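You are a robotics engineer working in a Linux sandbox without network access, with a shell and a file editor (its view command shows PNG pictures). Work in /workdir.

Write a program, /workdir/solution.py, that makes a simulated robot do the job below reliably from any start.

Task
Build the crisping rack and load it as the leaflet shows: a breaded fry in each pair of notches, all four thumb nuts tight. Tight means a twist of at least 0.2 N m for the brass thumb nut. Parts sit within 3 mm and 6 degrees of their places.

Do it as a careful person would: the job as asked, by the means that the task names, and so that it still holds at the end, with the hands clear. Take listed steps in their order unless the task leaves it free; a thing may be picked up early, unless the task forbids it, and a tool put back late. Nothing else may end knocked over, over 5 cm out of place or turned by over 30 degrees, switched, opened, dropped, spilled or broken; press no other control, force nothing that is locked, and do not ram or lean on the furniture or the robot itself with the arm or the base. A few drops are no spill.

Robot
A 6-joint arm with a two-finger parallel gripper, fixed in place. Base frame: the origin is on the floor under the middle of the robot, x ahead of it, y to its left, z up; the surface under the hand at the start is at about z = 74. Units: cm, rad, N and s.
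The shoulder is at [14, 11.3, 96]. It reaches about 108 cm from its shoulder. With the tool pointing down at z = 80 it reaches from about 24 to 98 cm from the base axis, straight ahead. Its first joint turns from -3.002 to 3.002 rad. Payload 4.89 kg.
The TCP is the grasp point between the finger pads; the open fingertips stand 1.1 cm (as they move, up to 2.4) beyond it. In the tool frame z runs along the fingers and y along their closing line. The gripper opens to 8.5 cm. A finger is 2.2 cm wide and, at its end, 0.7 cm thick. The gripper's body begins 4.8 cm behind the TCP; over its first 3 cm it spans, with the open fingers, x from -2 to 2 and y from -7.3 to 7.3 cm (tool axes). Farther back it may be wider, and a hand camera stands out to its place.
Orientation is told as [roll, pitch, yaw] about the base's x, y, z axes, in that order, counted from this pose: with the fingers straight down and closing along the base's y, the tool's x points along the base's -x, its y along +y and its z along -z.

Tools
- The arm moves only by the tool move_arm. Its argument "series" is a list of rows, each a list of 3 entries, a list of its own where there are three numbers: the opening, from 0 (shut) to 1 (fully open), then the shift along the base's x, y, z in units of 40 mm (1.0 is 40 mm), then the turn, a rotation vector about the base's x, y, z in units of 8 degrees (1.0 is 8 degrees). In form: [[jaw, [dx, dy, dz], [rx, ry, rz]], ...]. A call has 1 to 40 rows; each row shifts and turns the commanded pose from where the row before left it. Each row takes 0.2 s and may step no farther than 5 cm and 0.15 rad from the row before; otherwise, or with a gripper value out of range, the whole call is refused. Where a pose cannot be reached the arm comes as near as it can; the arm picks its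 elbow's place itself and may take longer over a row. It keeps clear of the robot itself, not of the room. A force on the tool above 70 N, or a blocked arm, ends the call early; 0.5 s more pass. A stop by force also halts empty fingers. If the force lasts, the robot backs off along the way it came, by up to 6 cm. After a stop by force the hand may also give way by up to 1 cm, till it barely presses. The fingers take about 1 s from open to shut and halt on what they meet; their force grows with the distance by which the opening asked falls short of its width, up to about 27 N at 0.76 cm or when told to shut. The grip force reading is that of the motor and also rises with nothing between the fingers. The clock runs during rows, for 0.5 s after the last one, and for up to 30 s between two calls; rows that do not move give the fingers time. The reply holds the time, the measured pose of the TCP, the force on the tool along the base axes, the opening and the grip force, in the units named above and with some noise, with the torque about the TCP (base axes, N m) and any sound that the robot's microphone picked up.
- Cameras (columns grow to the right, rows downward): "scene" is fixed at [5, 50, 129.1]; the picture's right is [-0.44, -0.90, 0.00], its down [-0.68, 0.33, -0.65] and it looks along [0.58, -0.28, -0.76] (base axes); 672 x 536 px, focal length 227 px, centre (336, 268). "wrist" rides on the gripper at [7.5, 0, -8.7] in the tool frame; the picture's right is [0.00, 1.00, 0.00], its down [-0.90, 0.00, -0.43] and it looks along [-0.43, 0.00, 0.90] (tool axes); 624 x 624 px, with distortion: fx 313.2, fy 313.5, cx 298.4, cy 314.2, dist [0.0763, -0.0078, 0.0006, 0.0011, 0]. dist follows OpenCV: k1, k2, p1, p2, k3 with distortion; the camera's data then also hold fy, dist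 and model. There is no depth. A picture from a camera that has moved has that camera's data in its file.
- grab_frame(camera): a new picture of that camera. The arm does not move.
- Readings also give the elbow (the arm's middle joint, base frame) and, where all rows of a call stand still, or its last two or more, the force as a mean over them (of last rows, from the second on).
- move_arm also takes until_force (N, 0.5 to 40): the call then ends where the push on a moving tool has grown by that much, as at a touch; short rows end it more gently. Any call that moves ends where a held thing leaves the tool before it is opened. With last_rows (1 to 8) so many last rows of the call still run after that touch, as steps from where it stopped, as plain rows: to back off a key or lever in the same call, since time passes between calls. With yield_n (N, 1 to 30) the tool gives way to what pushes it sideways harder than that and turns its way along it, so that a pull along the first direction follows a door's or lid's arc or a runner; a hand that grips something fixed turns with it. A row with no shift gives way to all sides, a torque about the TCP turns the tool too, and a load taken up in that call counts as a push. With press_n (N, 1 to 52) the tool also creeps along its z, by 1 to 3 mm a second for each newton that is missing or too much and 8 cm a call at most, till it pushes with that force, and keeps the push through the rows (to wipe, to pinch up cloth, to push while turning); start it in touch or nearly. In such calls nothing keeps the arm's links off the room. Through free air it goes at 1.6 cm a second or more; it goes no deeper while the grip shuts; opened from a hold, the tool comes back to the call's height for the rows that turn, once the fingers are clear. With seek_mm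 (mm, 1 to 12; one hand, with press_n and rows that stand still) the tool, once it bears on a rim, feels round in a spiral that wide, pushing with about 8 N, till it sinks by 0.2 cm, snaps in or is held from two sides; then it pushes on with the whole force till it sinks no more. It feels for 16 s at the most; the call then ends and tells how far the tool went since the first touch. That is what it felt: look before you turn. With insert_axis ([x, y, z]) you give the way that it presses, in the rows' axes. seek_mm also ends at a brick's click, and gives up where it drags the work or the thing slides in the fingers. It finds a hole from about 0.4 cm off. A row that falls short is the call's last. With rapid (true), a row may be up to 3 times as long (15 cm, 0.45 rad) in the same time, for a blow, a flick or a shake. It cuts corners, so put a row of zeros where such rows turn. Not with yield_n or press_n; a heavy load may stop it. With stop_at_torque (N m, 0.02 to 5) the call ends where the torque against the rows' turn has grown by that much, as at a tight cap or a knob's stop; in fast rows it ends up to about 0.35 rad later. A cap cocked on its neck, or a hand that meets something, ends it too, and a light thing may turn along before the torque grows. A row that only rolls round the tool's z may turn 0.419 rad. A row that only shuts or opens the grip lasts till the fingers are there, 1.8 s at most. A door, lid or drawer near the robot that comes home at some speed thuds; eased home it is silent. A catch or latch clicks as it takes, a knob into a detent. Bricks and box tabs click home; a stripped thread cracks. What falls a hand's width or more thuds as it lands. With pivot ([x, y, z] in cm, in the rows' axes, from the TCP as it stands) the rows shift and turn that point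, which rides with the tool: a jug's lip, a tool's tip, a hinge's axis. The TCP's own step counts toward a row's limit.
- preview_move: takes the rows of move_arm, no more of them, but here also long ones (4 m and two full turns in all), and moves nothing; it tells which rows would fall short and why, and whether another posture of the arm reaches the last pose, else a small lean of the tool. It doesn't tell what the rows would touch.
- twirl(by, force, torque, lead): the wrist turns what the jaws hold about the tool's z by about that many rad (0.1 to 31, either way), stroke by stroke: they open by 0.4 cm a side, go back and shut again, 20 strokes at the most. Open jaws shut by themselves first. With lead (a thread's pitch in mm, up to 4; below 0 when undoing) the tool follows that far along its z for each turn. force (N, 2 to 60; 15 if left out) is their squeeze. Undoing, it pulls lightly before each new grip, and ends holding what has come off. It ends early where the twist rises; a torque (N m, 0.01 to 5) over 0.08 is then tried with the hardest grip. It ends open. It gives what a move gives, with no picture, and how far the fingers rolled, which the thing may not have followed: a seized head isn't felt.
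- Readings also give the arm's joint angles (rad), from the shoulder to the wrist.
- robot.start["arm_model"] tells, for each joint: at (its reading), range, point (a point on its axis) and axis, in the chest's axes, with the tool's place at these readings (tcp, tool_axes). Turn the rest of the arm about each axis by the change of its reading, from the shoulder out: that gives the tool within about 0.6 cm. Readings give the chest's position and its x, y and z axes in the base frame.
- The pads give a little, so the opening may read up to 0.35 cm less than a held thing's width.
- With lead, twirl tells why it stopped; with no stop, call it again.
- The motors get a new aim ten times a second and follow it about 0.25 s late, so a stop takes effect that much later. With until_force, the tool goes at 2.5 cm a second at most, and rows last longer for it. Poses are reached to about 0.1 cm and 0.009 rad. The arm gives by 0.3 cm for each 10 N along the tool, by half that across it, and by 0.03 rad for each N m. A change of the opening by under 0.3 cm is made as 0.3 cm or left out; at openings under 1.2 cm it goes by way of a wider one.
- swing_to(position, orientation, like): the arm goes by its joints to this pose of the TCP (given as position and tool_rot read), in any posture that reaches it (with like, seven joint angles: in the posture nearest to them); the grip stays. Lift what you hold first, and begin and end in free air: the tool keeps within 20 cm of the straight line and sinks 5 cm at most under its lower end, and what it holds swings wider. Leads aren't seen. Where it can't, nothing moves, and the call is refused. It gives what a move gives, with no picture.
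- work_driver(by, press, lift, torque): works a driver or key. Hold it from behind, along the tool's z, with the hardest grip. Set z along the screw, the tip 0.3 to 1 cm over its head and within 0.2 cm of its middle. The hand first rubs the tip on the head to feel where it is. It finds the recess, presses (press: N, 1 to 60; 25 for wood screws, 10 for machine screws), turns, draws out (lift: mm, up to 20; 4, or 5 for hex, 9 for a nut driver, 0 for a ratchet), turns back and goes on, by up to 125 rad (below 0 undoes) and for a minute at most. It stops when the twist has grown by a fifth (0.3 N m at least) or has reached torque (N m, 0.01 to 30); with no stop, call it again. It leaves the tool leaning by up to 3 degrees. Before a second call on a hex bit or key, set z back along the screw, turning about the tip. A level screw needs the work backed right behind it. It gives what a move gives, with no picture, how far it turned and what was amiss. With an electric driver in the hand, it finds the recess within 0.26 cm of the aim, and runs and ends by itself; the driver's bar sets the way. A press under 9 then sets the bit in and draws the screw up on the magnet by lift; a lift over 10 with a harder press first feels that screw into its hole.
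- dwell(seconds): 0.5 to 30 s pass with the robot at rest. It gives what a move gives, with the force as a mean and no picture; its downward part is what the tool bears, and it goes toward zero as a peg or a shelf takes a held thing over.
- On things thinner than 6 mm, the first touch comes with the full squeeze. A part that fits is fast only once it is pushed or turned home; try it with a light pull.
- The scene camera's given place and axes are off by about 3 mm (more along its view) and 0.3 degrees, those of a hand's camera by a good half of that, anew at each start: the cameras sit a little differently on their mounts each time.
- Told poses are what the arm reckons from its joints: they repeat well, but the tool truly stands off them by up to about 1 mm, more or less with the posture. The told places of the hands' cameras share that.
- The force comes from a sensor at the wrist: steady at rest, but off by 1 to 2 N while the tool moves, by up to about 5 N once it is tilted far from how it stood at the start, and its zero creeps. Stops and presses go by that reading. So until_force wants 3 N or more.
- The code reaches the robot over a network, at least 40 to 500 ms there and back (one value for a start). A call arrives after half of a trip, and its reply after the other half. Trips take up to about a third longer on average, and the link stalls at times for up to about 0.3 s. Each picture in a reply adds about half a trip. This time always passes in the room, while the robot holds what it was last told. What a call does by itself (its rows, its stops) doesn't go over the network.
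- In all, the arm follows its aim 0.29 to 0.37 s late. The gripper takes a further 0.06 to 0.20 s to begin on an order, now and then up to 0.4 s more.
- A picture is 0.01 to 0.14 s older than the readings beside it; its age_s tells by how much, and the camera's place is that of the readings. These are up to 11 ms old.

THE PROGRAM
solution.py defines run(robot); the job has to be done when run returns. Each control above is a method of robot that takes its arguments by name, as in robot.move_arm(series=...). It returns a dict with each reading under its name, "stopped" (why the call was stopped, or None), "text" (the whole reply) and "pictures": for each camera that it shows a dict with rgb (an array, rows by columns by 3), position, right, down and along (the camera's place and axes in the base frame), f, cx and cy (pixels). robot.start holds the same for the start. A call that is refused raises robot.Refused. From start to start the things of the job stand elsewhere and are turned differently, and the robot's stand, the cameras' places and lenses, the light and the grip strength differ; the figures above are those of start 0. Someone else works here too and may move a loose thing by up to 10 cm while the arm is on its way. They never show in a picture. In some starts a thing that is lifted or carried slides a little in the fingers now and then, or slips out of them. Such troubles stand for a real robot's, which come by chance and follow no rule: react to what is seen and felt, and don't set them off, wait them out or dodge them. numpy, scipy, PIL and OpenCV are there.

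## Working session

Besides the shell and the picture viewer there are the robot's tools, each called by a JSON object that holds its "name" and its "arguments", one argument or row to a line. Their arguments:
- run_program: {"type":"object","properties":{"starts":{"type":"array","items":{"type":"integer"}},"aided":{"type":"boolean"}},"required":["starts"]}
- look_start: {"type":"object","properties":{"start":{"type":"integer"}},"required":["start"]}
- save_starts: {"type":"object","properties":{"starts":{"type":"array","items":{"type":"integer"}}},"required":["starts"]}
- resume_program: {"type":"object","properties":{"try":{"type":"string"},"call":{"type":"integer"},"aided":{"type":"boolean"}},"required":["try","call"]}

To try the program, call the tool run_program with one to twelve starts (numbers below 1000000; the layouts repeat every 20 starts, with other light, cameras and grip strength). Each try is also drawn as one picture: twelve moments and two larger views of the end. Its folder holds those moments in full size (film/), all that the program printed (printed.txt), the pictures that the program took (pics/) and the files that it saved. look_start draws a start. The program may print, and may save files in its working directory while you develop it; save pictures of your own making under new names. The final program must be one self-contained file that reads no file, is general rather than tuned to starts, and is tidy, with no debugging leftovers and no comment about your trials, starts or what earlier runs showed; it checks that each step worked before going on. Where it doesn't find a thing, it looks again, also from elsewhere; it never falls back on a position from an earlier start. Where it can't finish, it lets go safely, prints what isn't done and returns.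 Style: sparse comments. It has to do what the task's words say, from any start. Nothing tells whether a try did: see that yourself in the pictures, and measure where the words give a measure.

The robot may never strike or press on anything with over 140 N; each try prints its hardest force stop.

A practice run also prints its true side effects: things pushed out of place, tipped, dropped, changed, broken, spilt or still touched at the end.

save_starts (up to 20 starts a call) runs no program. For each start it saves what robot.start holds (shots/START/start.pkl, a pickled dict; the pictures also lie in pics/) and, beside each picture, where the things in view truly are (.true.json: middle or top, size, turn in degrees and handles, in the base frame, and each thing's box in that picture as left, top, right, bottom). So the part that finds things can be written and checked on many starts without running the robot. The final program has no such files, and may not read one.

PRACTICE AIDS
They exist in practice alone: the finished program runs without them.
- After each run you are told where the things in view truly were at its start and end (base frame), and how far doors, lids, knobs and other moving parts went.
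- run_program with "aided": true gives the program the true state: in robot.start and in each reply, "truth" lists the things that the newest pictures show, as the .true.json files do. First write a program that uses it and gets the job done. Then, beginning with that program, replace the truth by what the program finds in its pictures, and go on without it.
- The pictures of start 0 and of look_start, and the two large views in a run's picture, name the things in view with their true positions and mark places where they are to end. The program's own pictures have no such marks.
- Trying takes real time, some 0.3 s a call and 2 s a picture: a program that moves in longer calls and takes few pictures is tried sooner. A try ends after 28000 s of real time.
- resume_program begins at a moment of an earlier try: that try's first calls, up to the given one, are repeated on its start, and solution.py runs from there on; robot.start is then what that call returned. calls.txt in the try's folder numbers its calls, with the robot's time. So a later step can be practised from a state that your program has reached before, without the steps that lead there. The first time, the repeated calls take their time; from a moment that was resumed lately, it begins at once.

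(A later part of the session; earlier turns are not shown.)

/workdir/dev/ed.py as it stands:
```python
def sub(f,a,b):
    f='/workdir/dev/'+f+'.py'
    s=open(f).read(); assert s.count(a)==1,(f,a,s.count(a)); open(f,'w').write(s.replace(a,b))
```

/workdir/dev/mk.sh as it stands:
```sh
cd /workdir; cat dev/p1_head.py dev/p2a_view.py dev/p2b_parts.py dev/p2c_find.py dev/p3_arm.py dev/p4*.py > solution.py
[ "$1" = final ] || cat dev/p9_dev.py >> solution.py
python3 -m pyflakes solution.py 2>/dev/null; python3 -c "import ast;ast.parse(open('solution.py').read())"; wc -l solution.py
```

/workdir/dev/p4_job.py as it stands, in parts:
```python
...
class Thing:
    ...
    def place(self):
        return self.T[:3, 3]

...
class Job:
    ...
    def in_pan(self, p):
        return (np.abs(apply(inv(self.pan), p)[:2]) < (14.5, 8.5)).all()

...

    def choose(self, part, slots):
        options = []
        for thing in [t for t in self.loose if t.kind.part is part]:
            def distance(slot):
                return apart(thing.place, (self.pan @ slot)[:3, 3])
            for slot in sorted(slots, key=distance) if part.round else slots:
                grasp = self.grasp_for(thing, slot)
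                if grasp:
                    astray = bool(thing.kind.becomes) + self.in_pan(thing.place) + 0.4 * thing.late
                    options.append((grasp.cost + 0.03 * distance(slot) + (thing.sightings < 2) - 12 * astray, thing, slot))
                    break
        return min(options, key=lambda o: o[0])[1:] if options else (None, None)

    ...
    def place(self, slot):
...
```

```bash
cd /workdir; grep -n "TRUE notched\|DROP\|> pick\|= examine\|stock.*rail\|left the\|= lower\|> search\|< search" runs/033_start4/log.txt | cut -c1-190 | sed -n 1,120p
```

```text
56: > pick rail<21.83 45.74 74.90|0.000 0.000 2.212> <0.00 -3.60 3.10|0.000 0.000 0.000>
63:  = lower <21.84 45.76 76.72|0.000 0.000 2.211> 4.00 -> 0.00 
72:  DROP False
74: > search rail
78:  TRUE notched rail [22.2, 46.1, 75.0] -44.0 90
79:  stock 7 of ffffffffrrrsssstttt fallen rail<22.18 46.07 75.04|0.000 0.004 -0.763>
80: < search {'everywhere': True} -> True 
82: > pick fallen rail<22.18 46.07 75.04|0.000 0.004 -0.763> <0.00 -3.60 3.10|0.000 0.000 0.000>
87:  = examine fallen rail<22.13 46.05 75.07|0.000 -0.001 -0.764> -> True 
92:  = lower <22.13 46.05 77.44|0.000 0.000 2.378> 4.00 -> 0.00 
100:  = lower <22.13 46.05 77.14|0.000 0.000 2.378> 3.50 -> 0.33 
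105: > search rail
109:  stock 7 of ffffffffrrrsssstttt fallen rail<22.09 45.98 75.02|0.000 0.002 -0.768>
110: < search {'everywhere': False} -> True 
112: > pick fallen rail<22.09 45.98 75.02|0.000 0.002 -0.768> <0.00 -3.60 3.10|0.000 0.000 0.000>
117:  = examine fallen rail<22.03 45.95 75.06|0.000 -0.003 -0.769> -> True 
122:  = lower <22.03 45.95 77.43|0.000 0.000 2.373> 4.00 -> 0.00 
130:  = lower <22.03 45.95 77.13|0.000 0.000 2.373> 3.50 -> 0.35 
135: > search rail
139:  TRUE notched rail [22.0, 45.9, 75.0] -44.0 90
140:  stock 7 of ffffffffrrrsssstttt fallen rail<22.01 45.92 75.02|-0.000 0.003 -0.764>
141: < search {'everywhere': False} -> True 
143: > pick fallen rail<22.01 45.92 75.02|-0.000 0.003 -0.764> <0.00 -3.60 3.10|0.000 0.000 0.000>
148:  = examine fallen rail<21.98 45.90 75.00|0.000 -0.002 -0.765> -> True 
153:  = lower <21.98 45.90 77.37|0.000 0.000 2.377> 4.00 -> 0.00 
161:  = lower <21.98 45.90 77.07|0.000 0.000 2.377> 3.50 -> 0.30 
166: > search rail
170:  stock 7 of ffffffffrrrsssstttt fallen rail<21.93 45.86 75.01|0.000 0.003 -0.764>
171: < search {'everywhere': False} -> True 
173: > pick fallen rail<21.93 45.86 75.01|0.000 0.003 -0.764> <0.00 -3.60 3.10|0.000 0.000 0.000>
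178:  = examine fallen rail<21.90 45.86 75.10|0.000 -0.003 -0.765> -> True 
183:  = lower <21.90 45.86 77.47|0.000 0.000 2.377> 4.00 -> 0.00 
191:  = lower <21.90 45.86 77.17|0.000 0.000 2.377> 3.50 -> 0.33 
196: > search rail
200:  stock 7 of ffffffffrrrsssstttt fallen rail<21.85 45.79 75.02|0.000 0.003 -0.767>
201: < search {'everywhere': False} -> True 
203: > pick fallen rail<21.85 45.79 75.02|0.000 0.003 -0.767> <0.00 -3.60 3.10|0.000 0.000 0.000>
208:  = examine fallen rail<21.81 45.78 75.03|0.000 -0.001 -0.767> -> True 
213:  = lower <21.81 45.78 77.40|0.000 0.000 2.374> 4.00 -> 0.00 
221:  = lower <21.81 45.78 77.10|0.000 0.000 2.374> 3.50 -> 0.29 
226: > search rail
230:  TRUE notched rail [21.7, 45.7, 75.0] -44.0 90
231:  stock 7 of ffffffffrrrsssstttt fallen rail<21.70 45.65 75.05|0.000 0.003 -0.768>
232: < search {'everywhere': False} -> True 
234: > pick fallen rail<21.70 45.65 75.05|0.000 0.003 -0.768> <0.00 -3.60 3.10|0.000 0.000 0.000>
239:  = examine fallen rail<21.69 45.62 75.01|0.000 -0.001 -0.769> -> True 
244:  = lower <21.69 45.62 77.38|0.000 0.000 2.373> 4.00 -> 0.00 
252:  = lower <21.69 45.62 77.08|0.000 0.000 2.373> 3.50 -> 0.31 
257: > search rail
261:  stock 7 of ffffffffrrrsssstttt fallen rail<21.69 45.66 75.06|0.000 -0.003 -0.768>
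262: < search {'everywhere': False} -> True 
264: > pick fallen rail<21.69 45.66 75.06|0.000 -0.003 -0.768> <0.00 -3.60 3.10|0.000 0.000 0.000>
269:  = examine fallen rail<21.66 45.62 75.04|0.000 -0.001 -0.768> -> True 
274:  = lower <21.66 45.62 77.41|0.000 0.000 2.374> 4.00 -> 0.00 
282:  = lower <21.66 45.62 77.11|0.000 0.000 2.374> 3.50 -> 0.33 
287: > search rail
291:  stock 7 of ffffffffrrrsssstttt fallen rail<21.63 45.55 74.99|0.000 0.001 -0.769>
292: < search {'everywhere': False} -> True 
294: > pick fallen rail<21.63 45.55 74.99|0.000 0.001 -0.769> <0.00 -3.60 3.10|0.000 0.000 0.000>
299:  = examine fallen rail<21.57 45.50 75.07|0.000 -0.001 -0.769> -> True 
304:  = lower <21.57 45.50 77.44|0.000 0.000 2.372> 4.00 -> 0.00 
310:  #169 move_arm 6  t 460.5 [21.53, 45.42, 82.42] [0.0, 0.002, 2.372] F [-0.3, 0.4, 0.6] gap 0.0 19.7 stopped in row 6: the held thing left the tool; the commanded pose is now the measure
315: > search rail
319:  TRUE notched rail [21.6, 45.5, 75.0] -44.0 90
320:  stock 7 of ffffffffrrrsssstttt fallen rail<21.59 45.51 74.97|0.000 -0.003 -0.766>
321: < search {'everywhere': False} -> True 
323: > pick fallen rail<21.59 45.51 74.97|0.000 -0.003 -0.766> <0.00 -3.60 3.10|0.000 0.000 0.000>
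328:  = examine fallen rail<21.58 45.49 75.00|0.000 -0.002 -0.767> -> True 
333:  = lower <21.58 45.49 77.37|0.000 0.000 2.374> 4.00 -> 0.00 
341:  = lower <21.58 45.49 77.07|0.000 0.000 2.374> 3.50 -> 0.25 
346: > search rail
350:  stock 7 of ffffffffrrrsssstttt fallen rail<21.51 45.49 75.00|0.000 0.008 -0.764>
351: < search {'everywhere': False} -> True 
353: > pick fallen rail<21.51 45.49 75.00|0.000 0.008 -0.764> <0.00 -3.60 3.10|0.000 0.000 0.000>
358:  = examine fallen rail<21.50 45.45 74.99|0.000 -0.002 -0.766> -> True 
363:  = lower <21.50 45.45 77.36|0.000 0.000 2.376> 4.00 -> 0.00 
371:  = lower <21.50 45.45 77.06|0.000 0.000 2.376> 3.50 -> 0.26 
376: > search rail
380:  stock 7 of ffffffffrrrsssstttt fallen rail<21.49 45.40 75.01|0.000 0.005 -0.762>
381: < search {'everywhere': False} -> True 
383: > pick fallen rail<21.49 45.40 75.01|0.000 0.005 -0.762> <0.00 -3.60 3.10|0.000 0.000 0.000>
388:  = examine fallen rail<21.44 45.39 75.05|0.000 -0.002 -0.763> -> True 
393:  = lower <21.44 45.39 77.42|0.000 0.000 2.378> 4.00 -> 0.00 
397:  #220 move_arm 8  t 600.0 [21.37, 45.32, 87.76] [0.0, 0.0, 2.381] F [-0.6, 0.4, -0.2] gap 0.0 19.9 stopped in row 6: the held thing left the tool; the commanded pose is now the measured
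402: > search rail
405:  TRUE notched rail [19.1, 42.9, 74.9] -44.0 0
407: < search {'everywhere': False} -> True 
409: > pick rail<31.09 64.87 74.90|0.000 0.000 1.473> <0.00 -3.60 3.10|0.000 0.000 0.000>
416:  = lower <31.07 64.90 76.72|0.000 0.000 1.473> 4.00 -> 0.00 
424:   TRUE notched rail [50.2, 30.2, 87.4] -41.0 0
431:   = lower <50.17 30.22 78.41|0.000 -0.000 -0.718> 8.00 -> 0.49 
437: TRUE notched rail [50.2, 30.3, 77.1] -41.0 0
445: > pick rail<25.88 51.32 74.90|0.000 0.000 -0.808> <0.00 3.60 3.10|0.000 0.000 0.000>
452:  = lower <25.88 51.33 76.72|0.000 0.000 2.332> 4.00 -> 0.00 
461:  DROP True
463: > search rail
466:  TRUE notched rail [45.8, 29.8, 76.2] 137.0 90
467:  stock 2 of ffffffffrrsssstttt fallen rail<45.80 29.79 76.18|0.000 -0.049 2.396>
468: < search {'everywhere': True} -> True 
470: > pick rail<16.15 41.80 74.90|0.000 0.000 2.312> <0.00 3.60 3.10|0.000 0.000 0.000>
477:  = lower <22.07 35.33 76.72|0.000 0.000 -0.829> 4.00 -> 0.00 
485:   TRUE notched rail [45.4, 24.9, 87.4] -41.0 0
492:   = lower <51.92 19.10 78.28|0.000 0.026 -0.721> 8.00 -> 0.58 
498: TRUE notched rail [45.4, 24.9, 77.1] -41.0 0
506: > pick fry<66.68 7.77 75.30|0.000 0.000 0.848> <-6.60 0.00 3.90|0.000 0.000 1.571>
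513:  = lower <66.58 7.77 77.17|0.000 0.000 0.860> 4.00 -> 0.00 
528:   = lower <52.70 23.21 79.86|0.000 0.000 0.851> 3.50 -> 0.00 
543: > pick fry<58.08 -2.59 75.30|0.000 0.000 0.914> <-2.20 0.00 3.90|0.000 0.000 1.571>
550:  = lower <58.10 -2.54 77.17|0.000 0.000 0.912> 4.00 -> 0.00 
565:   = lower <49.38 26.13 79.79|0.000 0.000 0.851> 3.50 -> 0.00 
580: > pick fry<62.09 -5.90 75.30|0.000 0.000 0.843> <2.20 0.00 3.90|0.000 0.000 1.571>
587:  = lower <61.96 -5.98 77.31|0.000 -0.150 0.843> 4.00 -> 0.00 
602:   = lower <45.95 28.89 79.99|0.000 -0.150 0.851> 3.50 -> 0.00 
617: > search fry
687: < search -> False 
```

```bash
cd /workdir; grep -n "TRUE notched\|DROP\|> pick.*rail\|= examine\|stock.*rail\|left the\|> search\|< search\|= choose rail" runs/033_start5/log.txt | cut -c1-230 | tail -22
```

```text
207: < search {'everywhere': False} -> True 
208: = choose rail (<0.00 3.60 3.10|0.000 0.000 0.000>) -> (fallen rail<28.84 45.55 74.98|-0.000 -0.002 2.340> <0.00 3.60 3.10|0.000 0.000 0.000>) 
209: > pick fallen rail<28.84 45.55 74.98|-0.000 -0.002 2.340> <0.00 3.60 3.10|0.000 0.000 0.000>
214:  = examine fallen rail<28.84 45.55 74.96|0.000 0.004 2.339> -> True 
232: > search rail
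237:  TRUE notched rail [28.7, 45.4, 74.9] 134.0 0
239: < search {'everywhere': False} -> True 
240: = choose rail (<0.00 3.60 3.10|0.000 0.000 0.000>) -> (rail<28.69 45.43 74.90|0.000 0.000 -0.798> <0.00 3.60 3.10|0.000 0.000 0.000>) 
241: > pick rail<28.69 45.43 74.90|0.000 0.000 -0.798> <0.00 3.60 3.10|0.000 0.000 0.000>
256:   TRUE notched rail [53.6, 23.7, 87.4] -43.0 0
269: TRUE notched rail [53.6, 23.7, 77.1] -43.0 0
568: = choose rail (<0.00 -3.60 8.90|0.000 0.000 0.000> <0.00 3.60 8.90|0.000 0.000 0.000>) -> (rail<21.50 36.35 74.90|0.000 0.000 2.369> <0.00 -3.60 8.90|0.000 0.000 0.000>) 
569: > pick rail<21.50 36.35 74.90|0.000 0.000 2.369> <0.00 -3.60 8.90|0.000 0.000 0.000>
585:  DROP True
587: > search rail
590:  TRUE notched rail [45.1, 22.7, 76.1] 151.0 106
595:  stock 6 of fffftttt fallen rail<44.92 22.43 75.27|0.000 0.017 2.616> stray rail<18.84 33.06 75.89|0.000 -0.037 -0.769>
596: < search {'everywhere': True} -> True 
678: = choose rail (<0.00 -3.60 8.90|0.000 0.000 0.000> <0.00 3.60 8.90|0.000 0.000 0.000>) -> (stray rail<18.84 33.06 75.89|0.000 -0.037 -0.769> <0.00 -3.60 8.90|0.000 0.000 0.000>) 
679: > pick stray rail<18.84 33.06 75.89|0.000 -0.037 -0.769> <0.00 -3.60 8.90|0.000 0.000 0.000>
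684:  = examine rail<17.70 33.30 74.90|0.000 0.000 -0.790> -> True 
709: TRUE notched rail [58.5, 29.0, 82.9] -43.0 0
```

```bash
cd /workdir; python3 - <<'E'
exec(open('/workdir/dev/ed.py').read())
sub('p4_job','''                    astray = bool(thing.kind.becomes) + self.in_pan(thing.place) + 0.4 * thing.late
                    options.append((grasp.cost + 0.03 * distance(slot) + (thing.sightings < 2) - 12 * astray, thing, slot))
                    break
''','''                    cost = grasp.cost + 0.03 * distance(slot) + (thing.sightings < 2) - 12 * self.urgency(thing)
                    options.append((cost, thing, slot))
                    break
''')
sub('p4_job','''    def choose(self, part, slots):
''','''    def urgency(self, thing):
        """Parts that have gone astray come first, but a rail that needs room on the table to be rolled comes last."""
        if thing.kind.roll and thing.place[2] < thing.kind.level + 0.4:
            return -1
        return bool(thing.kind.becomes) + self.in_pan(thing.place) + 0.4 * thing.late

    def choose(self, part, slots):
''')
E
mkdir -p dev/bak3; cp dev/p*.py dev/bak3/; sh dev/mk.sh; cat dev/digest.py
```

```text
1615 solution.py
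import sys,re,glob,numpy as np
for d in sorted(sum([glob.glob(f'/workdir/runs/{a}*') for a in sys.argv[1:]],[])):
    L=open(d+'/log.txt').read().split('\n'); print('==',d.split('/')[-1], re.sub(r'(\.\d)\d+',r'\1',L[-2][:150]))
    kind='';call='';S={};G=[];tw=[];cur=[]
    def say(x): print('  ',call,kind,x[:150])
    for i,l in enumerate(L):
        s=l.strip()
        m=re.match(r'#(\d+)',s)
        if m: call=m[0]
        m=re.match(r'> fill (\w+)',s)
        if m: kind=m[1]
        if s.startswith('mount'): print('  ',s[:60], re.sub(r'.*leaflet','leaflet',s), '| found', ''.join(sorted(x.strip()[0] for x in L[i+1:i+25] if re.match(r' +(rail|fry|spacer|thumb nut)<',x))))
        if 'left the tool' in s: say('DROP '+s[s.index('['):][:22]+re.search(r'in row \d+',s)[0] if 'in row' in s else 'DROP '+s)
        elif 'out of reach' in s or 'blocked' in s or 'sound' in s or 'heard' in s or 'above 70' in s: say(s[s.index('['):s.index(']')+1]+s[s.index(' gap'):][14:])
        if re.match(r'< (pick|place|thread_on|lay|check|tighten|search) -> False|< line_up -> None|> (put_down|search)|= close_in.*None',s): say(s[:90])
        if s.startswith('> spot_pan') and kind: say(s)
        if s.startswith('Traceback') or 'Error' in s or s.startswith('KEYS'): say(s)
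        m=re.match(r'= see_held view -> (\w+) sup ([\d.]+) .* held <(\S+) (\S+) (\S+)\|(\S+) (\S+)',s)
        if m:
            S.setdefault('held '+kind,[]).append(float(m[2])); z0=dict(rail=1.82,fry=1.87,spacer=1.82,thumb=1.99)[kind]
            if m[1]=='False' or abs(float(m[3]))>0.2 or abs(float(m[5])-z0)>0.22 or abs(float(m[7]))>0.04: say('held x %s dz %.2f pitch %s sup %s'%(m[3],float(m[5])-z0,m[7],m[2]))
        m=re.match(r'= seated view (\w+).* -> \((\w+) (.*)\) sup ([\d.]+)',s)
        if m:
            S.setdefault('seat '+m[1],[]).append(float(m[4]))
            if m[2]!='True': say('seated False '+m[1]+' '+m[3]+' '+m[4])
        if s.startswith('= follow_pan view -> False'): say(s[:60])
        m=re.search(r'gap (1\.[5-9]\d*) ([\d.]+)',s)
        if m and kind=='fry' and 'move_arm 3 ' in s: G.append(float(m[2]))
        m=re.search(r'fingers rolled: (\S+)',s)
        if m: cur.append(float(m[1]))
        if s.startswith('< tighten') and cur: tw.append('%.0f/%d'%(sum(cur),len(cur))); cur=[]
    print('  ',' '.join('%s %.2f'%(k,min(v)) for k,v in S.items()),'| fry grip',(min(G),max(G)) if G else '',tw)
```

{"name": "run_program", "arguments": {
  "starts": [300,301,302,303,304,305,306,307,308,309,310,311]
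}}

```text
start 300: the program ran to its end; ended at 1188 s after 311 calls; force stops 0; side effects: none; picture: runs/034_start300/film.png
truly, at the start (base frame, cm): drip pan middle [54.5, 25.3, 79.6], turned -40.0 degrees; notched rail middle [17.3, 33.2, 74.9], turned -36.0 degrees; rack spacer middle [28.9, 49.4, 76.0], turned 177.0 degrees; notched rail middle [22.3, 37.1, 74.9], turned -46.0 degrees; rack spacer middle [33.9, 62.7, 76.0], turned 103.0 degrees; notched rail middle [26.5, 41.9, 74.9], turned -35.0 degrees; rack spacer middle [52.3, 48.1, 76.0], turned -71.0 degrees; notched rail middle [43.4, 57.4, 74.9], turned -121.0 degrees; rack spacer middle [28.8, 21.3, 76.0], turned 179.0 degrees; breaded fry middle [67.8, 0.8, 75.3], turned -47.0 degrees; breaded fry middle [71.2, -3.2, 75.3], turned -51.0 degrees; breaded fry middle [74.5, -7.1, 75.3], turned -48.0 degrees; breaded fry middle [77.9, -11.1, 75.3], turned -52.0 degrees; breaded fry middle [78.0, 9.5, 75.3], turned -50.0 degrees; breaded fry middle [81.3, 5.5, 75.3], turned -46.0 degrees; breaded fry middle [84.7, 1.6, 75.3], turned -51.0 degrees
truly, at the end (base frame, cm): drip pan middle [54.5, 25.2, 79.6], turned -40.0 degrees; notched rail middle [52.2, 22.5, 82.9], turned -40.0 degrees; rack spacer middle [65.6, 20.5, 80.0], turned -178.0 degrees; notched rail middle [56.9, 28.0, 82.9], turned 140.0 degrees; rack spacer middle [60.9, 15.0, 80.0], turned 92.0 degrees; notched rail middle [52.2, 22.5, 77.1], turned -40.0 degrees; rack spacer middle [48.1, 35.4, 80.0], turned -52.0 degrees; notched rail middle [56.9, 28.0, 77.1], turned 140.0 degrees; rack spacer middle [43.4, 29.9, 80.0], turned -154.0 degrees; breaded fry middle [56.2, 23.8, 77.9], turned -40.0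 degrees; breaded fry middle [49.4, 29.6, 77.9], turned -40.0 degrees; breaded fry middle [56.2, 23.9, 83.7], turned -40.0 degrees; breaded fry middle [49.5, 29.5, 83.7], turned -40.0 degrees; breaded fry middle [59.5, 21.0, 77.9], turned -40.0 degrees; breaded fry middle [52.8, 26.7, 77.9], turned -41.0 degrees; breaded fry middle [59.5, 21.0, 83.7], turned -40.0 degrees
The rack is built, tightened and loaded.

start 301: the program ran to its end; ended at 1261 s after 655 calls; force stops 0; side effects: none; picture: runs/034_start301/film.png
truly, at the start (base frame, cm): drip pan middle [66.2, 23.1, 79.6], turned -48.0 degrees; notched rail middle [31.4, 33.1, 74.9], turned -49.0 degrees; rack spacer middle [60.9, 57.9, 76.0], turned 13.0 degrees; notched rail middle [35.8, 37.9, 74.9], turned -43.0 degrees; rack spacer middle [48.9, 60.3, 76.0], turned 57.0 degrees; notched rail middle [39.4, 43.7, 74.9], turned -42.0 degrees; rack spacer middle [54.1, 47.0, 76.0], turned -26.0 degrees; notched rail middle [46.7, 47.1, 74.9], turned -46.0 degrees; rack spacer middle [68.4, 45.5, 76.0], turned 164.0 degrees; breaded fry middle [79.7, 2.7, 75.3], turned -43.0 degrees; breaded fry middle [83.4, -0.9, 75.3], turned -47.0 degrees; breaded fry middle [87.1, -4.6, 75.3], turned -44.0 degrees; breaded fry middle [90.8, -8.2, 75.3], turned -48.0 degrees; breaded fry middle [89.1, 12.3, 75.3], turned -46.0 degrees; breaded fry middle [92.8, 8.6, 75.3], turned -42.0 degrees; breaded fry middle [96.5, 5.0, 75.3], turned -47.0 degrees
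truly, at the end (base frame, cm): drip pan middle [66.2, 23.1, 79.6], turned -48.0 degrees; notched rail middle [31.4, 33.1, 74.9], turned -49.0 degrees; rack spacer middle [76.7, 17.0, 80.0], turned 25.0 degrees; notched rail middle [63.6, 20.7, 77.1], turned -48.0 degrees; rack spacer middle [47.7, 49.2, 76.0], turned -35.0 degrees; notched rail middle [39.4, 43.7, 74.9], turned -42.0 degrees; rack spacer middle [55.8, 29.1, 80.0], turned -25.0 degrees; notched rail middle [68.9, 25.5, 77.1], turned -48.0 degrees; rack spacer middle [61.2, 34.1, 80.0], turned 180.0 degrees; breaded fry middle [67.7, 21.4, 77.9], turned -48.0 degrees; breaded fry middle [61.8, 27.9, 77.9], turned -48.0 degrees; breaded fry middle [87.1, -4.6, 75.3], turned -44.0 degrees; breaded fry middle [90.8, -8.2, 75.3], turned -48.0 degrees; breaded fry middle [70.7, 18.1, 77.9], turned -48.0 degrees; breaded fry middle [64.8, 24.7, 77.9], turned -48.0 degrees; breaded fry middle [96.5, 5.0, 75.3], turned -47.0 degrees
Stopped: a spacer would not go into its place
Not done: 2 of the spacers, 2 of the upper rails, 4 of the thumb nuts, 4 of the upper fries

start 302: the program ran to its end; ended at 1288 s after 327 calls; force stops 0; side effects: none; picture: runs/034_start302/film.png
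truly, at the start (base frame, cm): drip pan middle [54.5, 24.5, 79.6], turned -43.0 degrees; notched rail middle [25.1, 34.1, 74.9], turned -49.0 degrees; rack spacer middle [58.5, 47.0, 76.0], turned 143.0 degrees; notched rail middle [28.0, 41.1, 74.9], turned -44.0 degrees; rack spacer middle [32.8, 67.6, 76.0], turned 106.0 degrees; notched rail middle [30.3, 46.1, 74.9], turned -43.0 degrees; rack spacer middle [46.9, 50.6, 76.0], turned 105.0 degrees; notched rail middle [35.2, 49.1, 74.9], turned -46.0 degrees; rack spacer middle [44.3, 7.7, 76.0], turned -143.0 degrees; breaded fry middle [69.3, 5.9, 75.3], turned -54.0 degrees; breaded fry middle [72.2, 1.6, 75.3], turned -58.0 degrees; breaded fry middle [75.1, -2.8, 75.3], turned -55.0 degrees; breaded fry middle [78.1, -7.1, 75.3], turned -59.0 degrees; breaded fry middle [80.5, 13.4, 75.3], turned -57.0 degrees; breaded fry middle [83.4, 9.0, 75.3], turned -53.0 degrees; breaded fry middle [86.3, 4.7, 75.3], turned -58.0 degrees
truly, at the end (base frame, cm): drip pan middle [54.5, 24.5, 79.6], turned -43.0 degrees; notched rail middle [52.1, 21.8, 77.1], turned -43.0 degrees; rack spacer middle [48.5, 35.0, 80.0], turned 160.0 degrees; notched rail middle [57.0, 27.1, 82.9], turned -43.0 degrees; rack spacer middle [65.3, 19.3, 80.0], turned 92.0 degrees; notched rail middle [52.1, 21.8, 82.9], turned 137.0 degrees; rack spacer middle [43.6, 29.7, 80.0], turned 115.0 degrees; notched rail middle [57.0, 27.1, 77.1], turned 137.0 degrees; rack spacer middle [60.4, 14.0, 80.0], turned -80.0 degrees; breaded fry middle [59.4, 20.0, 77.9], turned -43.0 degrees; breaded fry middle [53.0, 26.0, 77.9], turned -43.0 degrees; breaded fry middle [56.2, 23.0, 83.7], turned -43.0 degrees; breaded fry middle [52.9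, 26.0, 83.7], turned -43.0 degrees; breaded fry middle [56.2, 23.0, 77.9], turned -43.0 degrees; breaded fry middle [49.8, 29.0, 77.9], turned -43.0 degrees; breaded fry middle [59.3, 19.9, 83.7], turned -43.0 degrees
The rack is built, tightened and loaded.

start 303: the program ran to its end; ended at 1163 s after 302 calls; force stops 0; side effects: none; picture: runs/034_start303/film.png
truly, at the start (base frame, cm): drip pan middle [71.0, 26.3, 79.6], turned -44.0 degrees; notched rail middle [42.4, 30.0, 74.9], turned -43.0 degrees; rack spacer middle [61.2, 49.7, 76.0], turned 111.0 degrees; notched rail middle [29.6, 35.3, 74.9], turned 142.0 degrees; rack spacer middle [36.2, 44.0, 76.0], turned 129.0 degrees; notched rail middle [76.7, 43.8, 74.9], turned -47.0 degrees; rack spacer middle [68.9, 45.3, 76.0], turned -118.0 degrees; notched rail middle [47.4, 44.0, 74.9], turned -53.0 degrees; rack spacer middle [57.5, 53.1, 76.0], turned -42.0 degrees; breaded fry middle [80.3, -2.9, 75.3], turned -30.0 degrees; breaded fry middle [84.8, -5.7, 75.3], turned -34.0 degrees; breaded fry middle [89.2, -8.4, 75.3], turned -31.0 degrees; breaded fry middle [93.6, -11.2, 75.3], turned -35.0 degrees; breaded fry middle [87.4, 8.4, 75.3], turned -33.0 degrees; breaded fry middle [91.8, 5.7, 75.3], turned -29.0 degrees; breaded fry middle [96.3, 2.9, 75.3], turned -34.0 degrees
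truly, at the end (base frame, cm): drip pan middle [70.9, 26.3, 79.6], turned -44.0 degrees; notched rail middle [68.4, 23.7, 82.9], turned -44.0 degrees; rack spacer middle [60.2, 31.8, 80.0], turned 158.0 degrees; notched rail middle [73.5, 28.8, 82.9], turned 135.0 degrees; rack spacer middle [76.7, 15.7, 80.0], turned 129.0 degrees; notched rail middle [73.4, 28.8, 77.1], turned -44.0 degrees; rack spacer middle [65.2, 36.8, 80.0], turned -103.0 degrees; notched rail middle [68.4, 23.6, 77.1], turned -44.0 degrees; rack spacer middle [81.7, 20.9, 80.0], turned -22.0 degrees; breaded fry middle [69.3, 27.8, 77.9], turned -44.0 degrees; breaded fry middle [75.6, 21.6, 83.7], turned -45.0 degrees; breaded fry middle [72.5, 24.7, 83.7], turned -44.0 degrees; breaded fry middle [69.3, 27.9, 83.7], turned -44.0 degrees; breaded fry middle [75.6, 21.6, 77.9], turned -44.0 degrees; breaded fry middle [72.5, 24.7, 77.9], turned -44.0 degrees; breaded fry middle [66.1, 30.9, 77.9], turned -45.0 degrees
The rack is built, tightened and loaded.

start 304: the program ran to its end; ended at 1243 s after 302 calls; force stops 0; side effects: none; picture: runs/034_start304/film.png
truly, at the start (base frame, cm): drip pan middle [47.8, 27.6, 79.6], turned -41.0 degrees; notched rail middle [16.2, 41.8, 74.9], turned -48.0 degrees; rack spacer middle [8.9, 40.0, 76.0], turned -132.0 degrees; notched rail middle [31.1, 64.9, 74.9], turned 84.0 degrees; rack spacer middle [34.7, 51.3, 76.0], turned -30.0 degrees; notched rail middle [21.8, 45.7, 74.9], turned -53.0 degrees; rack spacer middle [13.2, 37.8, 76.0], turned -76.0 degrees; notched rail middle [25.9, 51.3, 74.9], turned -46.0 degrees; rack spacer middle [27.7, 29.6, 76.0], turned 171.0 degrees; breaded fry middle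 [58.1, -2.6, 75.3], turned -38.0 degrees; breaded fry middle [62.1, -5.9, 75.3], turned -42.0 degrees; breaded fry middle [66.1, -9.2, 75.3], turned -39.0 degrees; breaded fry middle [70.1, -12.5, 75.3], turned -43.0 degrees; breaded fry middle [66.6, 7.8, 75.3], turned -41.0 degrees; breaded fry middle [70.6, 4.4, 75.3], turned -37.0 degrees; breaded fry middle [74.6, 1.1, 75.3], turned -42.0 degrees
truly, at the end (base frame, cm): drip pan middle [47.8, 27.5, 79.6], turned -41.0 degrees; notched rail middle [45.4, 24.8, 82.9], turned 139.0 degrees; rack spacer middle [54.1, 17.2, 80.0], turned 163.0 degrees; notched rail middle [45.3, 24.8, 77.1], turned -41.0 degrees; rack spacer middle [41.5, 37.8, 80.0], turned -17.0 degrees; notched rail middle [50.1, 30.2, 77.1], turned 139.0 degrees; rack spacer middle [58.8, 22.6, 80.0], turned -109.0 degrees; notched rail middle [50.2, 30.2, 82.9], turned 139.0 degrees; rack spacer middle [36.7, 32.3, 80.0], turned 173.0 degrees; breaded fry middle [49.4, 26.0, 77.9], turned -41.0 degrees; breaded fry middle [49.4, 26.1, 83.7], turned -41.0 degrees; breaded fry middle [46.1, 29.0, 83.7], turned -41.0 degrees; breaded fry middle [42.8, 31.9, 83.7], turned -41.0 degrees; breaded fry middle [52.7, 23.1, 77.9], turned -41.0 degrees; breaded fry middle [46.1, 29.0, 77.9], turned -41.0 degrees; breaded fry middle [42.8, 31.9, 77.9], turned -41.0 degrees
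The rack is built, tightened and loaded.

start 305: the program ran to its end; ended at 1223 s after 302 calls; force stops 0; side effects: none; picture: runs/034_start305/film.png
truly, at the start (base frame, cm): drip pan middle [56.0, 26.4, 79.6], turned -43.0 degrees; notched rail middle [21.6, 36.4, 74.9], turned -43.0 degrees; rack spacer middle [33.1, 59.5, 76.0], turned -113.0 degrees; notched rail middle [24.7, 41.1, 74.9], turned 131.0 degrees; rack spacer middle [54.6, 49.3, 76.0], turned -41.0 degrees; notched rail middle [31.2, 42.7, 74.9], turned -49.0 degrees; rack spacer middle [42.9, 40.9, 76.0], turned -136.0 degrees; notched rail middle [17.7, 33.3, 74.9], turned 135.0 degrees; rack spacer middle [31.3, 53.0, 76.0], turned 105.0 degrees; breaded fry middle [69.9, 3.1, 75.3], turned -42.0 degrees; breaded fry middle [73.7, -0.5, 75.3], turned -46.0 degrees; breaded fry middle [77.4, -4.1, 75.3], turned -43.0 degrees; breaded fry middle [81.2, -7.7, 75.3], turned -47.0 degrees; breaded fry middle [79.2, 12.8, 75.3], turned -45.0 degrees; breaded fry middle [82.9, 9.2, 75.3], turned -41.0 degrees; breaded fry middle [86.7, 5.6, 75.3], turned -46.0 degrees
truly, at the end (base frame, cm): drip pan middle [55.9, 26.3, 79.6], turned -43.0 degrees; notched rail middle [58.4, 29.0, 82.9], turned 137.0 degrees; rack spacer middle [61.8, 15.8, 80.0], turned -126.0 degrees; notched rail middle [53.5, 23.7, 77.1], turned -43.0 degrees; rack spacer middle [45.0, 31.5, 80.0], turned -21.0 degrees; notched rail middle [58.4, 28.9, 77.1], turned 137.0 degrees; rack spacer middle [50.0, 36.8, 80.0], turned -119.0 degrees; notched rail middle [53.4, 23.6, 82.9], turned -43.0 degrees; rack spacer middle [66.8, 21.1, 80.0], turned 108.0 degrees; breaded fry middle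 [57.5, 24.8, 77.9], turned -43.0 degrees; breaded fry middle [51.2, 30.8, 77.9], turned -43.0 degrees; breaded fry middle [54.3, 27.9, 83.7], turned -43.0 degrees; breaded fry middle [51.1, 30.9, 83.7], turned -43.0 degrees; breaded fry middle [60.7, 21.8, 77.9], turned -43.0 degrees; breaded fry middle [60.7, 21.8, 83.7], turned -43.0 degrees; breaded fry middle [57.5, 24.7, 83.7], turned -43.0 degrees
The rack is built, tightened and loaded.

start 306: the program ran to its end; ended at 1277 s after 311 calls; force stops 0; side effects: none; picture: runs/034_start306/film.png
truly, at the start (base frame, cm): drip pan middle [68.8, 38.0, 79.6], turned -47.0 degrees; notched rail middle [32.0, 41.8, 74.9], turned -46.0 degrees; rack spacer middle [48.1, 62.9, 76.0], turned 64.0 degrees; notched rail middle [33.8, 46.7, 74.9], turned -47.0 degrees; rack spacer middle [45.5, 68.3, 76.0], turned 52.0 degrees; notched rail middle [38.0, 53.5, 74.9], turned -42.0 degrees; rack spacer middle [46.0, 54.3, 76.0], turned -92.0 degrees; notched rail middle [33.5, 32.6, 74.9], turned -42.0 degrees; rack spacer middle [55.3, 58.7, 76.0], turned -70.0 degrees; breaded fry middle [75.0, 10.6, 75.3], turned -48.0 degrees; breaded fry middle [78.3, 6.6, 75.3], turned -52.0 degrees; breaded fry middle [81.7, 2.6, 75.3], turned -49.0 degrees; breaded fry middle [85.0, -1.4, 75.3], turned -53.0 degrees; breaded fry middle [85.2, 19.2, 75.3], turned -51.0 degrees; breaded fry middle [88.6, 15.2, 75.3], turned -47.0 degrees; breaded fry middle [91.9, 11.3, 75.3], turned -52.0 degrees
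truly, at the end (base frame, cm): drip pan middle [69.1, 38.1, 79.6], turned -48.0 degrees; notched rail middle [66.5, 35.7, 82.9], turned -48.0 degrees; rack spacer middle [79.5, 31.9, 80.0], turned 65.0 degrees; notched rail middle [71.8, 40.6, 82.9], turned 132.0 degrees; rack spacer middle [74.1, 27.2, 80.0], turned 77.0 degrees; notched rail middle [66.4, 35.7, 77.1], turned -48.0 degrees; rack spacer middle [58.8, 44.3, 80.0], turned -95.0 degrees; notched rail middle [71.8, 40.6, 77.1], turned -48.0 degrees; rack spacer middle [64.2, 49.1, 80.0], turned -71.0 degrees; breaded fry middle [70.6, 36.5, 77.9], turned -48.0 degrees; breaded fry middle [64.8, 43.1, 77.9], turned -48.0 degrees; breaded fry middle [67.7, 39.8, 83.7], turned -48.0 degrees; breaded fry middle [64.8, 43.1, 83.7], turned -48.0 degrees; breaded fry middle [73.5, 33.2, 77.9], turned -48.0 degrees; breaded fry middle [67.6, 39.8, 77.9], turned -48.0 degrees; breaded fry middle [73.5, 33.2, 83.7], turned -48.0 degrees
The rack is built, tightened and loaded.

start 307: the program ran to its end; ended at 1208 s after 325 calls; force stops 0; side effects: none; picture: runs/034_start307/film.png
truly, at the start (base frame, cm): drip pan middle [73.0, 32.3, 79.6], turned -45.0 degrees; notched rail middle [36.9, 39.4, 74.9], turned -39.0 degrees; rack spacer middle [62.0, 71.6, 76.0], turned -45.0 degrees; notched rail middle [44.3, 45.3, 74.9], turned -45.0 degrees; rack spacer middle [55.8, 55.4, 76.0], turned -125.0 degrees; notched rail middle [47.3, 50.0, 74.9], turned -42.0 degrees; rack spacer middle [71.9, 51.0, 76.0], turned -90.0 degrees; notched rail middle [50.8, 53.5, 74.9], turned -44.0 degrees; rack spacer middle [78.4, 44.0, 76.0], turned -35.0 degrees; breaded fry middle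 [87.0, 9.2, 75.3], turned -51.0 degrees; breaded fry middle [90.2, 5.1, 75.3], turned -55.0 degrees; breaded fry middle [93.3, 0.9, 75.3], turned -52.0 degrees; breaded fry middle [96.5, -3.2, 75.3], turned -56.0 degrees; breaded fry middle [97.7, 17.3, 75.3], turned -54.0 degrees; breaded fry middle [100.8, 13.2, 75.3], turned -50.0 degrees; breaded fry middle [104.0, 9.0, 75.3], turned -55.0 degrees
truly, at the end (base frame, cm): drip pan middle [73.0, 32.2, 79.6], turned -45.0 degrees; notched rail middle [70.5, 29.7, 82.9], turned -45.0 degrees; rack spacer middle [78.7, 21.6, 80.0], turned -45.0 degrees; notched rail middle [70.5, 29.7, 77.1], turned -45.0 degrees; rack spacer middle [83.8, 26.7, 80.0], turned -124.0 degrees; notched rail middle [75.6, 34.8, 77.1], turned -45.0 degrees; rack spacer middle [67.5, 42.9, 80.0], turned -67.0 degrees; notched rail middle [75.5, 34.8, 82.9], turned -45.0 degrees; rack spacer middle [62.4, 37.8, 80.0], turned -23.0 degrees; breaded fry middle [77.7, 27.6, 77.9], turned -45.0 degrees; breaded fry middle [74.6, 30.8, 77.9], turned -45.0 degrees; breaded fry middle [71.4, 33.9, 77.9], turned -45.0 degrees; breaded fry middle [77.7, 27.7, 83.7], turned -45.0 degrees; breaded fry middle [68.3, 37.0, 77.9], turned -45.0 degrees; breaded fry middle [74.6, 30.7, 83.7], turned -45.0 degrees; breaded fry middle [71.5, 33.9, 83.7], turned -45.0 degrees
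The rack is built, tightened and loaded.

start 308: the program ran to its end; ended at 1822 s after 564 calls; force stops 0; side effects: none; picture: runs/034_start308/film.png
truly, at the start (base frame, cm): drip pan middle [78.9, 27.1, 79.6], turned -45.0 degrees; notched rail middle [41.9, 36.1, 74.9], turned -41.0 degrees; rack spacer middle [64.5, 22.1, 76.0], turned -125.0 degrees; notched rail middle [46.0, 43.4, 74.9], turned -41.0 degrees; rack spacer middle [37.9, 32.8, 76.0], turned -166.0 degrees; notched rail middle [50.5, 47.3, 74.9], turned -47.0 degrees; rack spacer middle [49.5, 62.2, 76.0], turned 155.0 degrees; notched rail middle [58.7, 48.2, 74.9], turned -53.0 degrees; rack spacer middle [62.7, 65.0, 76.0], turned 98.0 degrees; breaded fry middle [85.3, -1.5, 75.3], turned -34.0 degrees; breaded fry middle [89.5, -4.6, 75.3], turned -38.0 degrees; breaded fry middle [93.7, -7.6, 75.3], turned -35.0 degrees; breaded fry middle [97.9, -10.7, 75.3], turned -39.0 degrees; breaded fry middle [93.1, 9.3, 75.3], turned -37.0 degrees; breaded fry middle [97.3, 6.3, 75.3], turned -33.0 degrees; breaded fry middle [101.5, 3.2, 75.3], turned -38.0 degrees
truly, at the end (base frame, cm): drip pan middle [78.9, 27.0, 79.6], turned -45.0 degrees; notched rail middle [81.4, 29.6, 82.9], turned -45.0 degrees; rack spacer middle [68.1, 32.5, 80.0], turned -95.0 degrees; notched rail middle [76.4, 24.5, 77.1], turned -45.0 degrees; rack spacer middle [84.5, 16.4, 80.0], turned -157.0 degrees; notched rail middle [81.5, 29.6, 77.1], turned -45.0 degrees; rack spacer middle [89.6, 21.5, 80.0], turned 157.0 degrees; notched rail middle [76.4, 24.4, 82.9], turned 135.0 degrees; rack spacer middle [73.2, 37.6, 80.0], turned 99.0 degrees; breaded fry middle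 [80.4, 25.5, 77.9], turned -45.0 degrees; breaded fry middle [77.3, 28.6, 77.9], turned -45.0 degrees; breaded fry middle [74.2, 31.7, 77.9], turned -45.0 degrees; breaded fry middle [80.4, 25.5, 83.7], turned -45.0 degrees; breaded fry middle [83.6, 22.3, 77.9], turned -45.0 degrees; breaded fry middle [83.6, 22.5, 83.7], turned -44.0 degrees; breaded fry middle [77.4, 28.6, 83.7], turned -44.0 degrees
The rack is built, tightened and loaded.

start 309: the program ran to its end; ended at 1208 s after 308 calls; force stops 0; side effects: none; picture: runs/034_start309/film.png
truly, at the start (base frame, cm): drip pan middle [52.8, 29.6, 79.6], turned -45.0 degrees; notched rail middle [17.0, 39.8, 74.9], turned -56.0 degrees; rack spacer middle [53.4, 46.5, 76.0], turned -175.0 degrees; notched rail middle [21.4, 45.6, 74.9], turned -47.0 degrees; rack spacer middle [45.0, 54.6, 76.0], turned -133.0 degrees; notched rail middle [49.7, 67.5, 74.9], turned 44.0 degrees; rack spacer middle [30.6, 66.5, 76.0], turned 41.0 degrees; notched rail middle [33.3, 53.1, 74.9], turned -39.0 degrees; rack spacer middle [31.6, 41.4, 76.0], turned -129.0 degrees; breaded fry middle [65.5, 10.0, 75.3], turned -53.0 degrees; breaded fry middle [68.5, 5.8, 75.3], turned -57.0 degrees; breaded fry middle [71.5, 1.5, 75.3], turned -54.0 degrees; breaded fry middle [74.5, -2.7, 75.3], turned -58.0 degrees; breaded fry middle [76.4, 17.8, 75.3], turned -56.0 degrees; breaded fry middle [79.4, 13.5, 75.3], turned -52.0 degrees; breaded fry middle [82.4, 9.3, 75.3], turned -57.0 degrees
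truly, at the end (base frame, cm): drip pan middle [52.8, 29.6, 79.6], turned -45.0 degrees; notched rail middle [50.3, 27.0, 82.9], turned 136.0 degrees; rack spacer middle [63.6, 24.1, 80.0], turned -146.0 degrees; notched rail middle [55.4, 32.1, 82.9], turned 136.0 degrees; rack spacer middle [47.2, 40.2, 80.0], turned -133.0 degrees; notched rail middle [55.3, 32.1, 77.1], turned -44.0 degrees; rack spacer middle [58.5, 19.0, 80.0], turned 22.0 degrees; notched rail middle [50.3, 27.0, 77.1], turned -44.0 degrees; rack spacer middle [42.1, 35.1, 80.0], turned -128.0 degrees; breaded fry middle [57.5, 25.0, 77.9], turned -45.0 degrees; breaded fry middle [51.2, 31.2, 77.9], turned -45.0 degrees; breaded fry middle [54.4, 28.1, 83.7], turned -44.0 degrees; breaded fry middle [51.3, 31.3, 83.7], turned -44.0 degrees; breaded fry middle [54.4, 28.1, 77.9], turned -44.0 degrees; breaded fry middle [48.0, 34.3, 77.9], turned -44.0 degrees; breaded fry middle [57.5, 25.0, 83.7], turned -44.0 degrees
The rack is built, tightened and loaded.

start 310: the program ran to its end; ended at 1246 s after 302 calls; force stops 0; side effects: none; picture: runs/034_start310/film.png
truly, at the start (base frame, cm): drip pan middle [57.9, 25.0, 79.6], turned -45.0 degrees; notched rail middle [22.8, 30.7, 74.9], turned -57.0 degrees; rack spacer middle [29.1, 53.7, 76.0], turned -154.0 degrees; notched rail middle [27.1, 38.3, 74.9], turned -36.0 degrees; rack spacer middle [46.8, 11.4, 76.0], turned 68.0 degrees; notched rail middle [32.5, 42.6, 74.9], turned -45.0 degrees; rack spacer middle [51.9, 45.2, 76.0], turned 76.0 degrees; notched rail middle [53.8, 50.5, 74.9], turned 133.0 degrees; rack spacer middle [44.9, 39.5, 76.0], turned -42.0 degrees; breaded fry middle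 [71.8, -1.6, 75.3], turned -34.0 degrees; breaded fry middle [76.0, -4.6, 75.3], turned -38.0 degrees; breaded fry middle [80.2, -7.7, 75.3], turned -35.0 degrees; breaded fry middle [84.3, -10.8, 75.3], turned -39.0 degrees; breaded fry middle [79.7, 9.2, 75.3], turned -37.0 degrees; breaded fry middle [83.9, 6.2, 75.3], turned -33.0 degrees; breaded fry middle [88.1, 3.1, 75.3], turned -38.0 degrees
truly, at the end (base frame, cm): drip pan middle [57.9, 24.9, 79.6], turned -45.0 degrees; notched rail middle [55.3, 22.3, 82.9], turned 135.0 degrees; rack spacer middle [68.6, 19.3, 80.0], turned -168.0 degrees; notched rail middle [55.4, 22.4, 77.1], turned -45.0 degrees; rack spacer middle [63.4, 14.2, 80.0], turned 83.0 degrees; notched rail middle [60.5, 27.4, 77.1], turned -45.0 degrees; rack spacer middle [47.2, 30.5, 80.0], turned 90.0 degrees; notched rail middle [60.4, 27.4, 82.9], turned 135.0 degrees; rack spacer middle [52.4, 35.6, 80.0], turned -24.0 degrees; breaded fry middle [59.4, 23.4, 77.9], turned -45.0 degrees; breaded fry middle [62.5, 20.2, 83.7], turned -45.0 degrees; breaded fry middle [56.4, 26.5, 83.7], turned -45.0 degrees; breaded fry middle [53.3, 29.7, 83.7], turned -45.0 degrees; breaded fry middle [62.5, 20.1, 77.9], turned -46.0 degrees; breaded fry middle [56.4, 26.4, 77.9], turned -45.0 degrees; breaded fry middle [53.3, 29.6, 77.9], turned -45.0 degrees
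The rack is built, tightened and loaded.

start 311: the program ran to its end; ended at 1299 s after 314 calls; force stops 0; side effects: none; picture: runs/034_start311/film.png
truly, at the start (base frame, cm): drip pan middle [51.7, 17.7, 79.6], turned -138.0 degrees; notched rail middle [19.3, 30.7, 74.9], turned -44.0 degrees; rack spacer middle [32.6, 61.6, 76.0], turned 53.0 degrees; notched rail middle [20.3, 38.5, 74.9], turned -43.0 degrees; rack spacer middle [52.1, 42.1, 76.0], turned -62.0 degrees; notched rail middle [28.6, 39.9, 74.9], turned -48.0 degrees; rack spacer middle [59.8, 42.1, 76.0], turned 142.0 degrees; notched rail middle [34.8, 45.0, 74.9], turned -58.0 degrees; rack spacer middle [53.6, 55.8, 76.0], turned -57.0 degrees; breaded fry middle [56.1, -1.0, 75.3], turned -46.0 degrees; breaded fry middle [59.6, -4.8, 75.3], turned -50.0 degrees; breaded fry middle [63.1, -8.7, 75.3], turned -47.0 degrees; breaded fry middle [66.6, -12.6, 75.3], turned -51.0 degrees; breaded fry middle [66.1, 8.0, 75.3], turned -49.0 degrees; breaded fry middle [69.6, 4.1, 75.3], turned -45.0 degrees; breaded fry middle [73.1, 0.3, 75.3], turned -50.0 degrees
truly, at the end (base frame, cm): drip pan middle [51.6, 17.7, 79.6], turned -138.0 degrees; notched rail middle [54.0, 15.1, 82.9], turned 42.0 degrees; rack spacer middle [40.6, 12.8, 80.0], turned -56.0 degrees; notched rail middle [49.3, 20.4, 82.9], turned -138.0 degrees; rack spacer middle [62.6, 22.7, 80.0], turned -141.0 degrees; notched rail middle [49.3, 20.4, 77.1], turned -138.0 degrees; rack spacer middle [57.8, 28.0, 80.0], turned 64.0 degrees; notched rail middle [54.1, 15.0, 77.1], turned -138.0 degrees; rack spacer middle [45.5, 7.4, 80.0], turned -90.0 degrees; breaded fry middle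 [50.0, 16.2, 77.9], turned -138.0 degrees; breaded fry middle [46.7, 13.3, 83.7], turned -138.0 degrees; breaded fry middle [50.0, 16.2, 83.7], turned -138.0 degrees; breaded fry middle [56.6, 22.1, 83.7], turned -138.0 degrees; breaded fry middle [46.7, 13.3, 77.9], turned -138.0 degrees; breaded fry middle [53.3, 19.1, 77.9], turned -138.0 degrees; breaded fry middle [56.6, 22.1, 77.9], turned -138.0 degrees
The rack is built, tightened and loaded.
```

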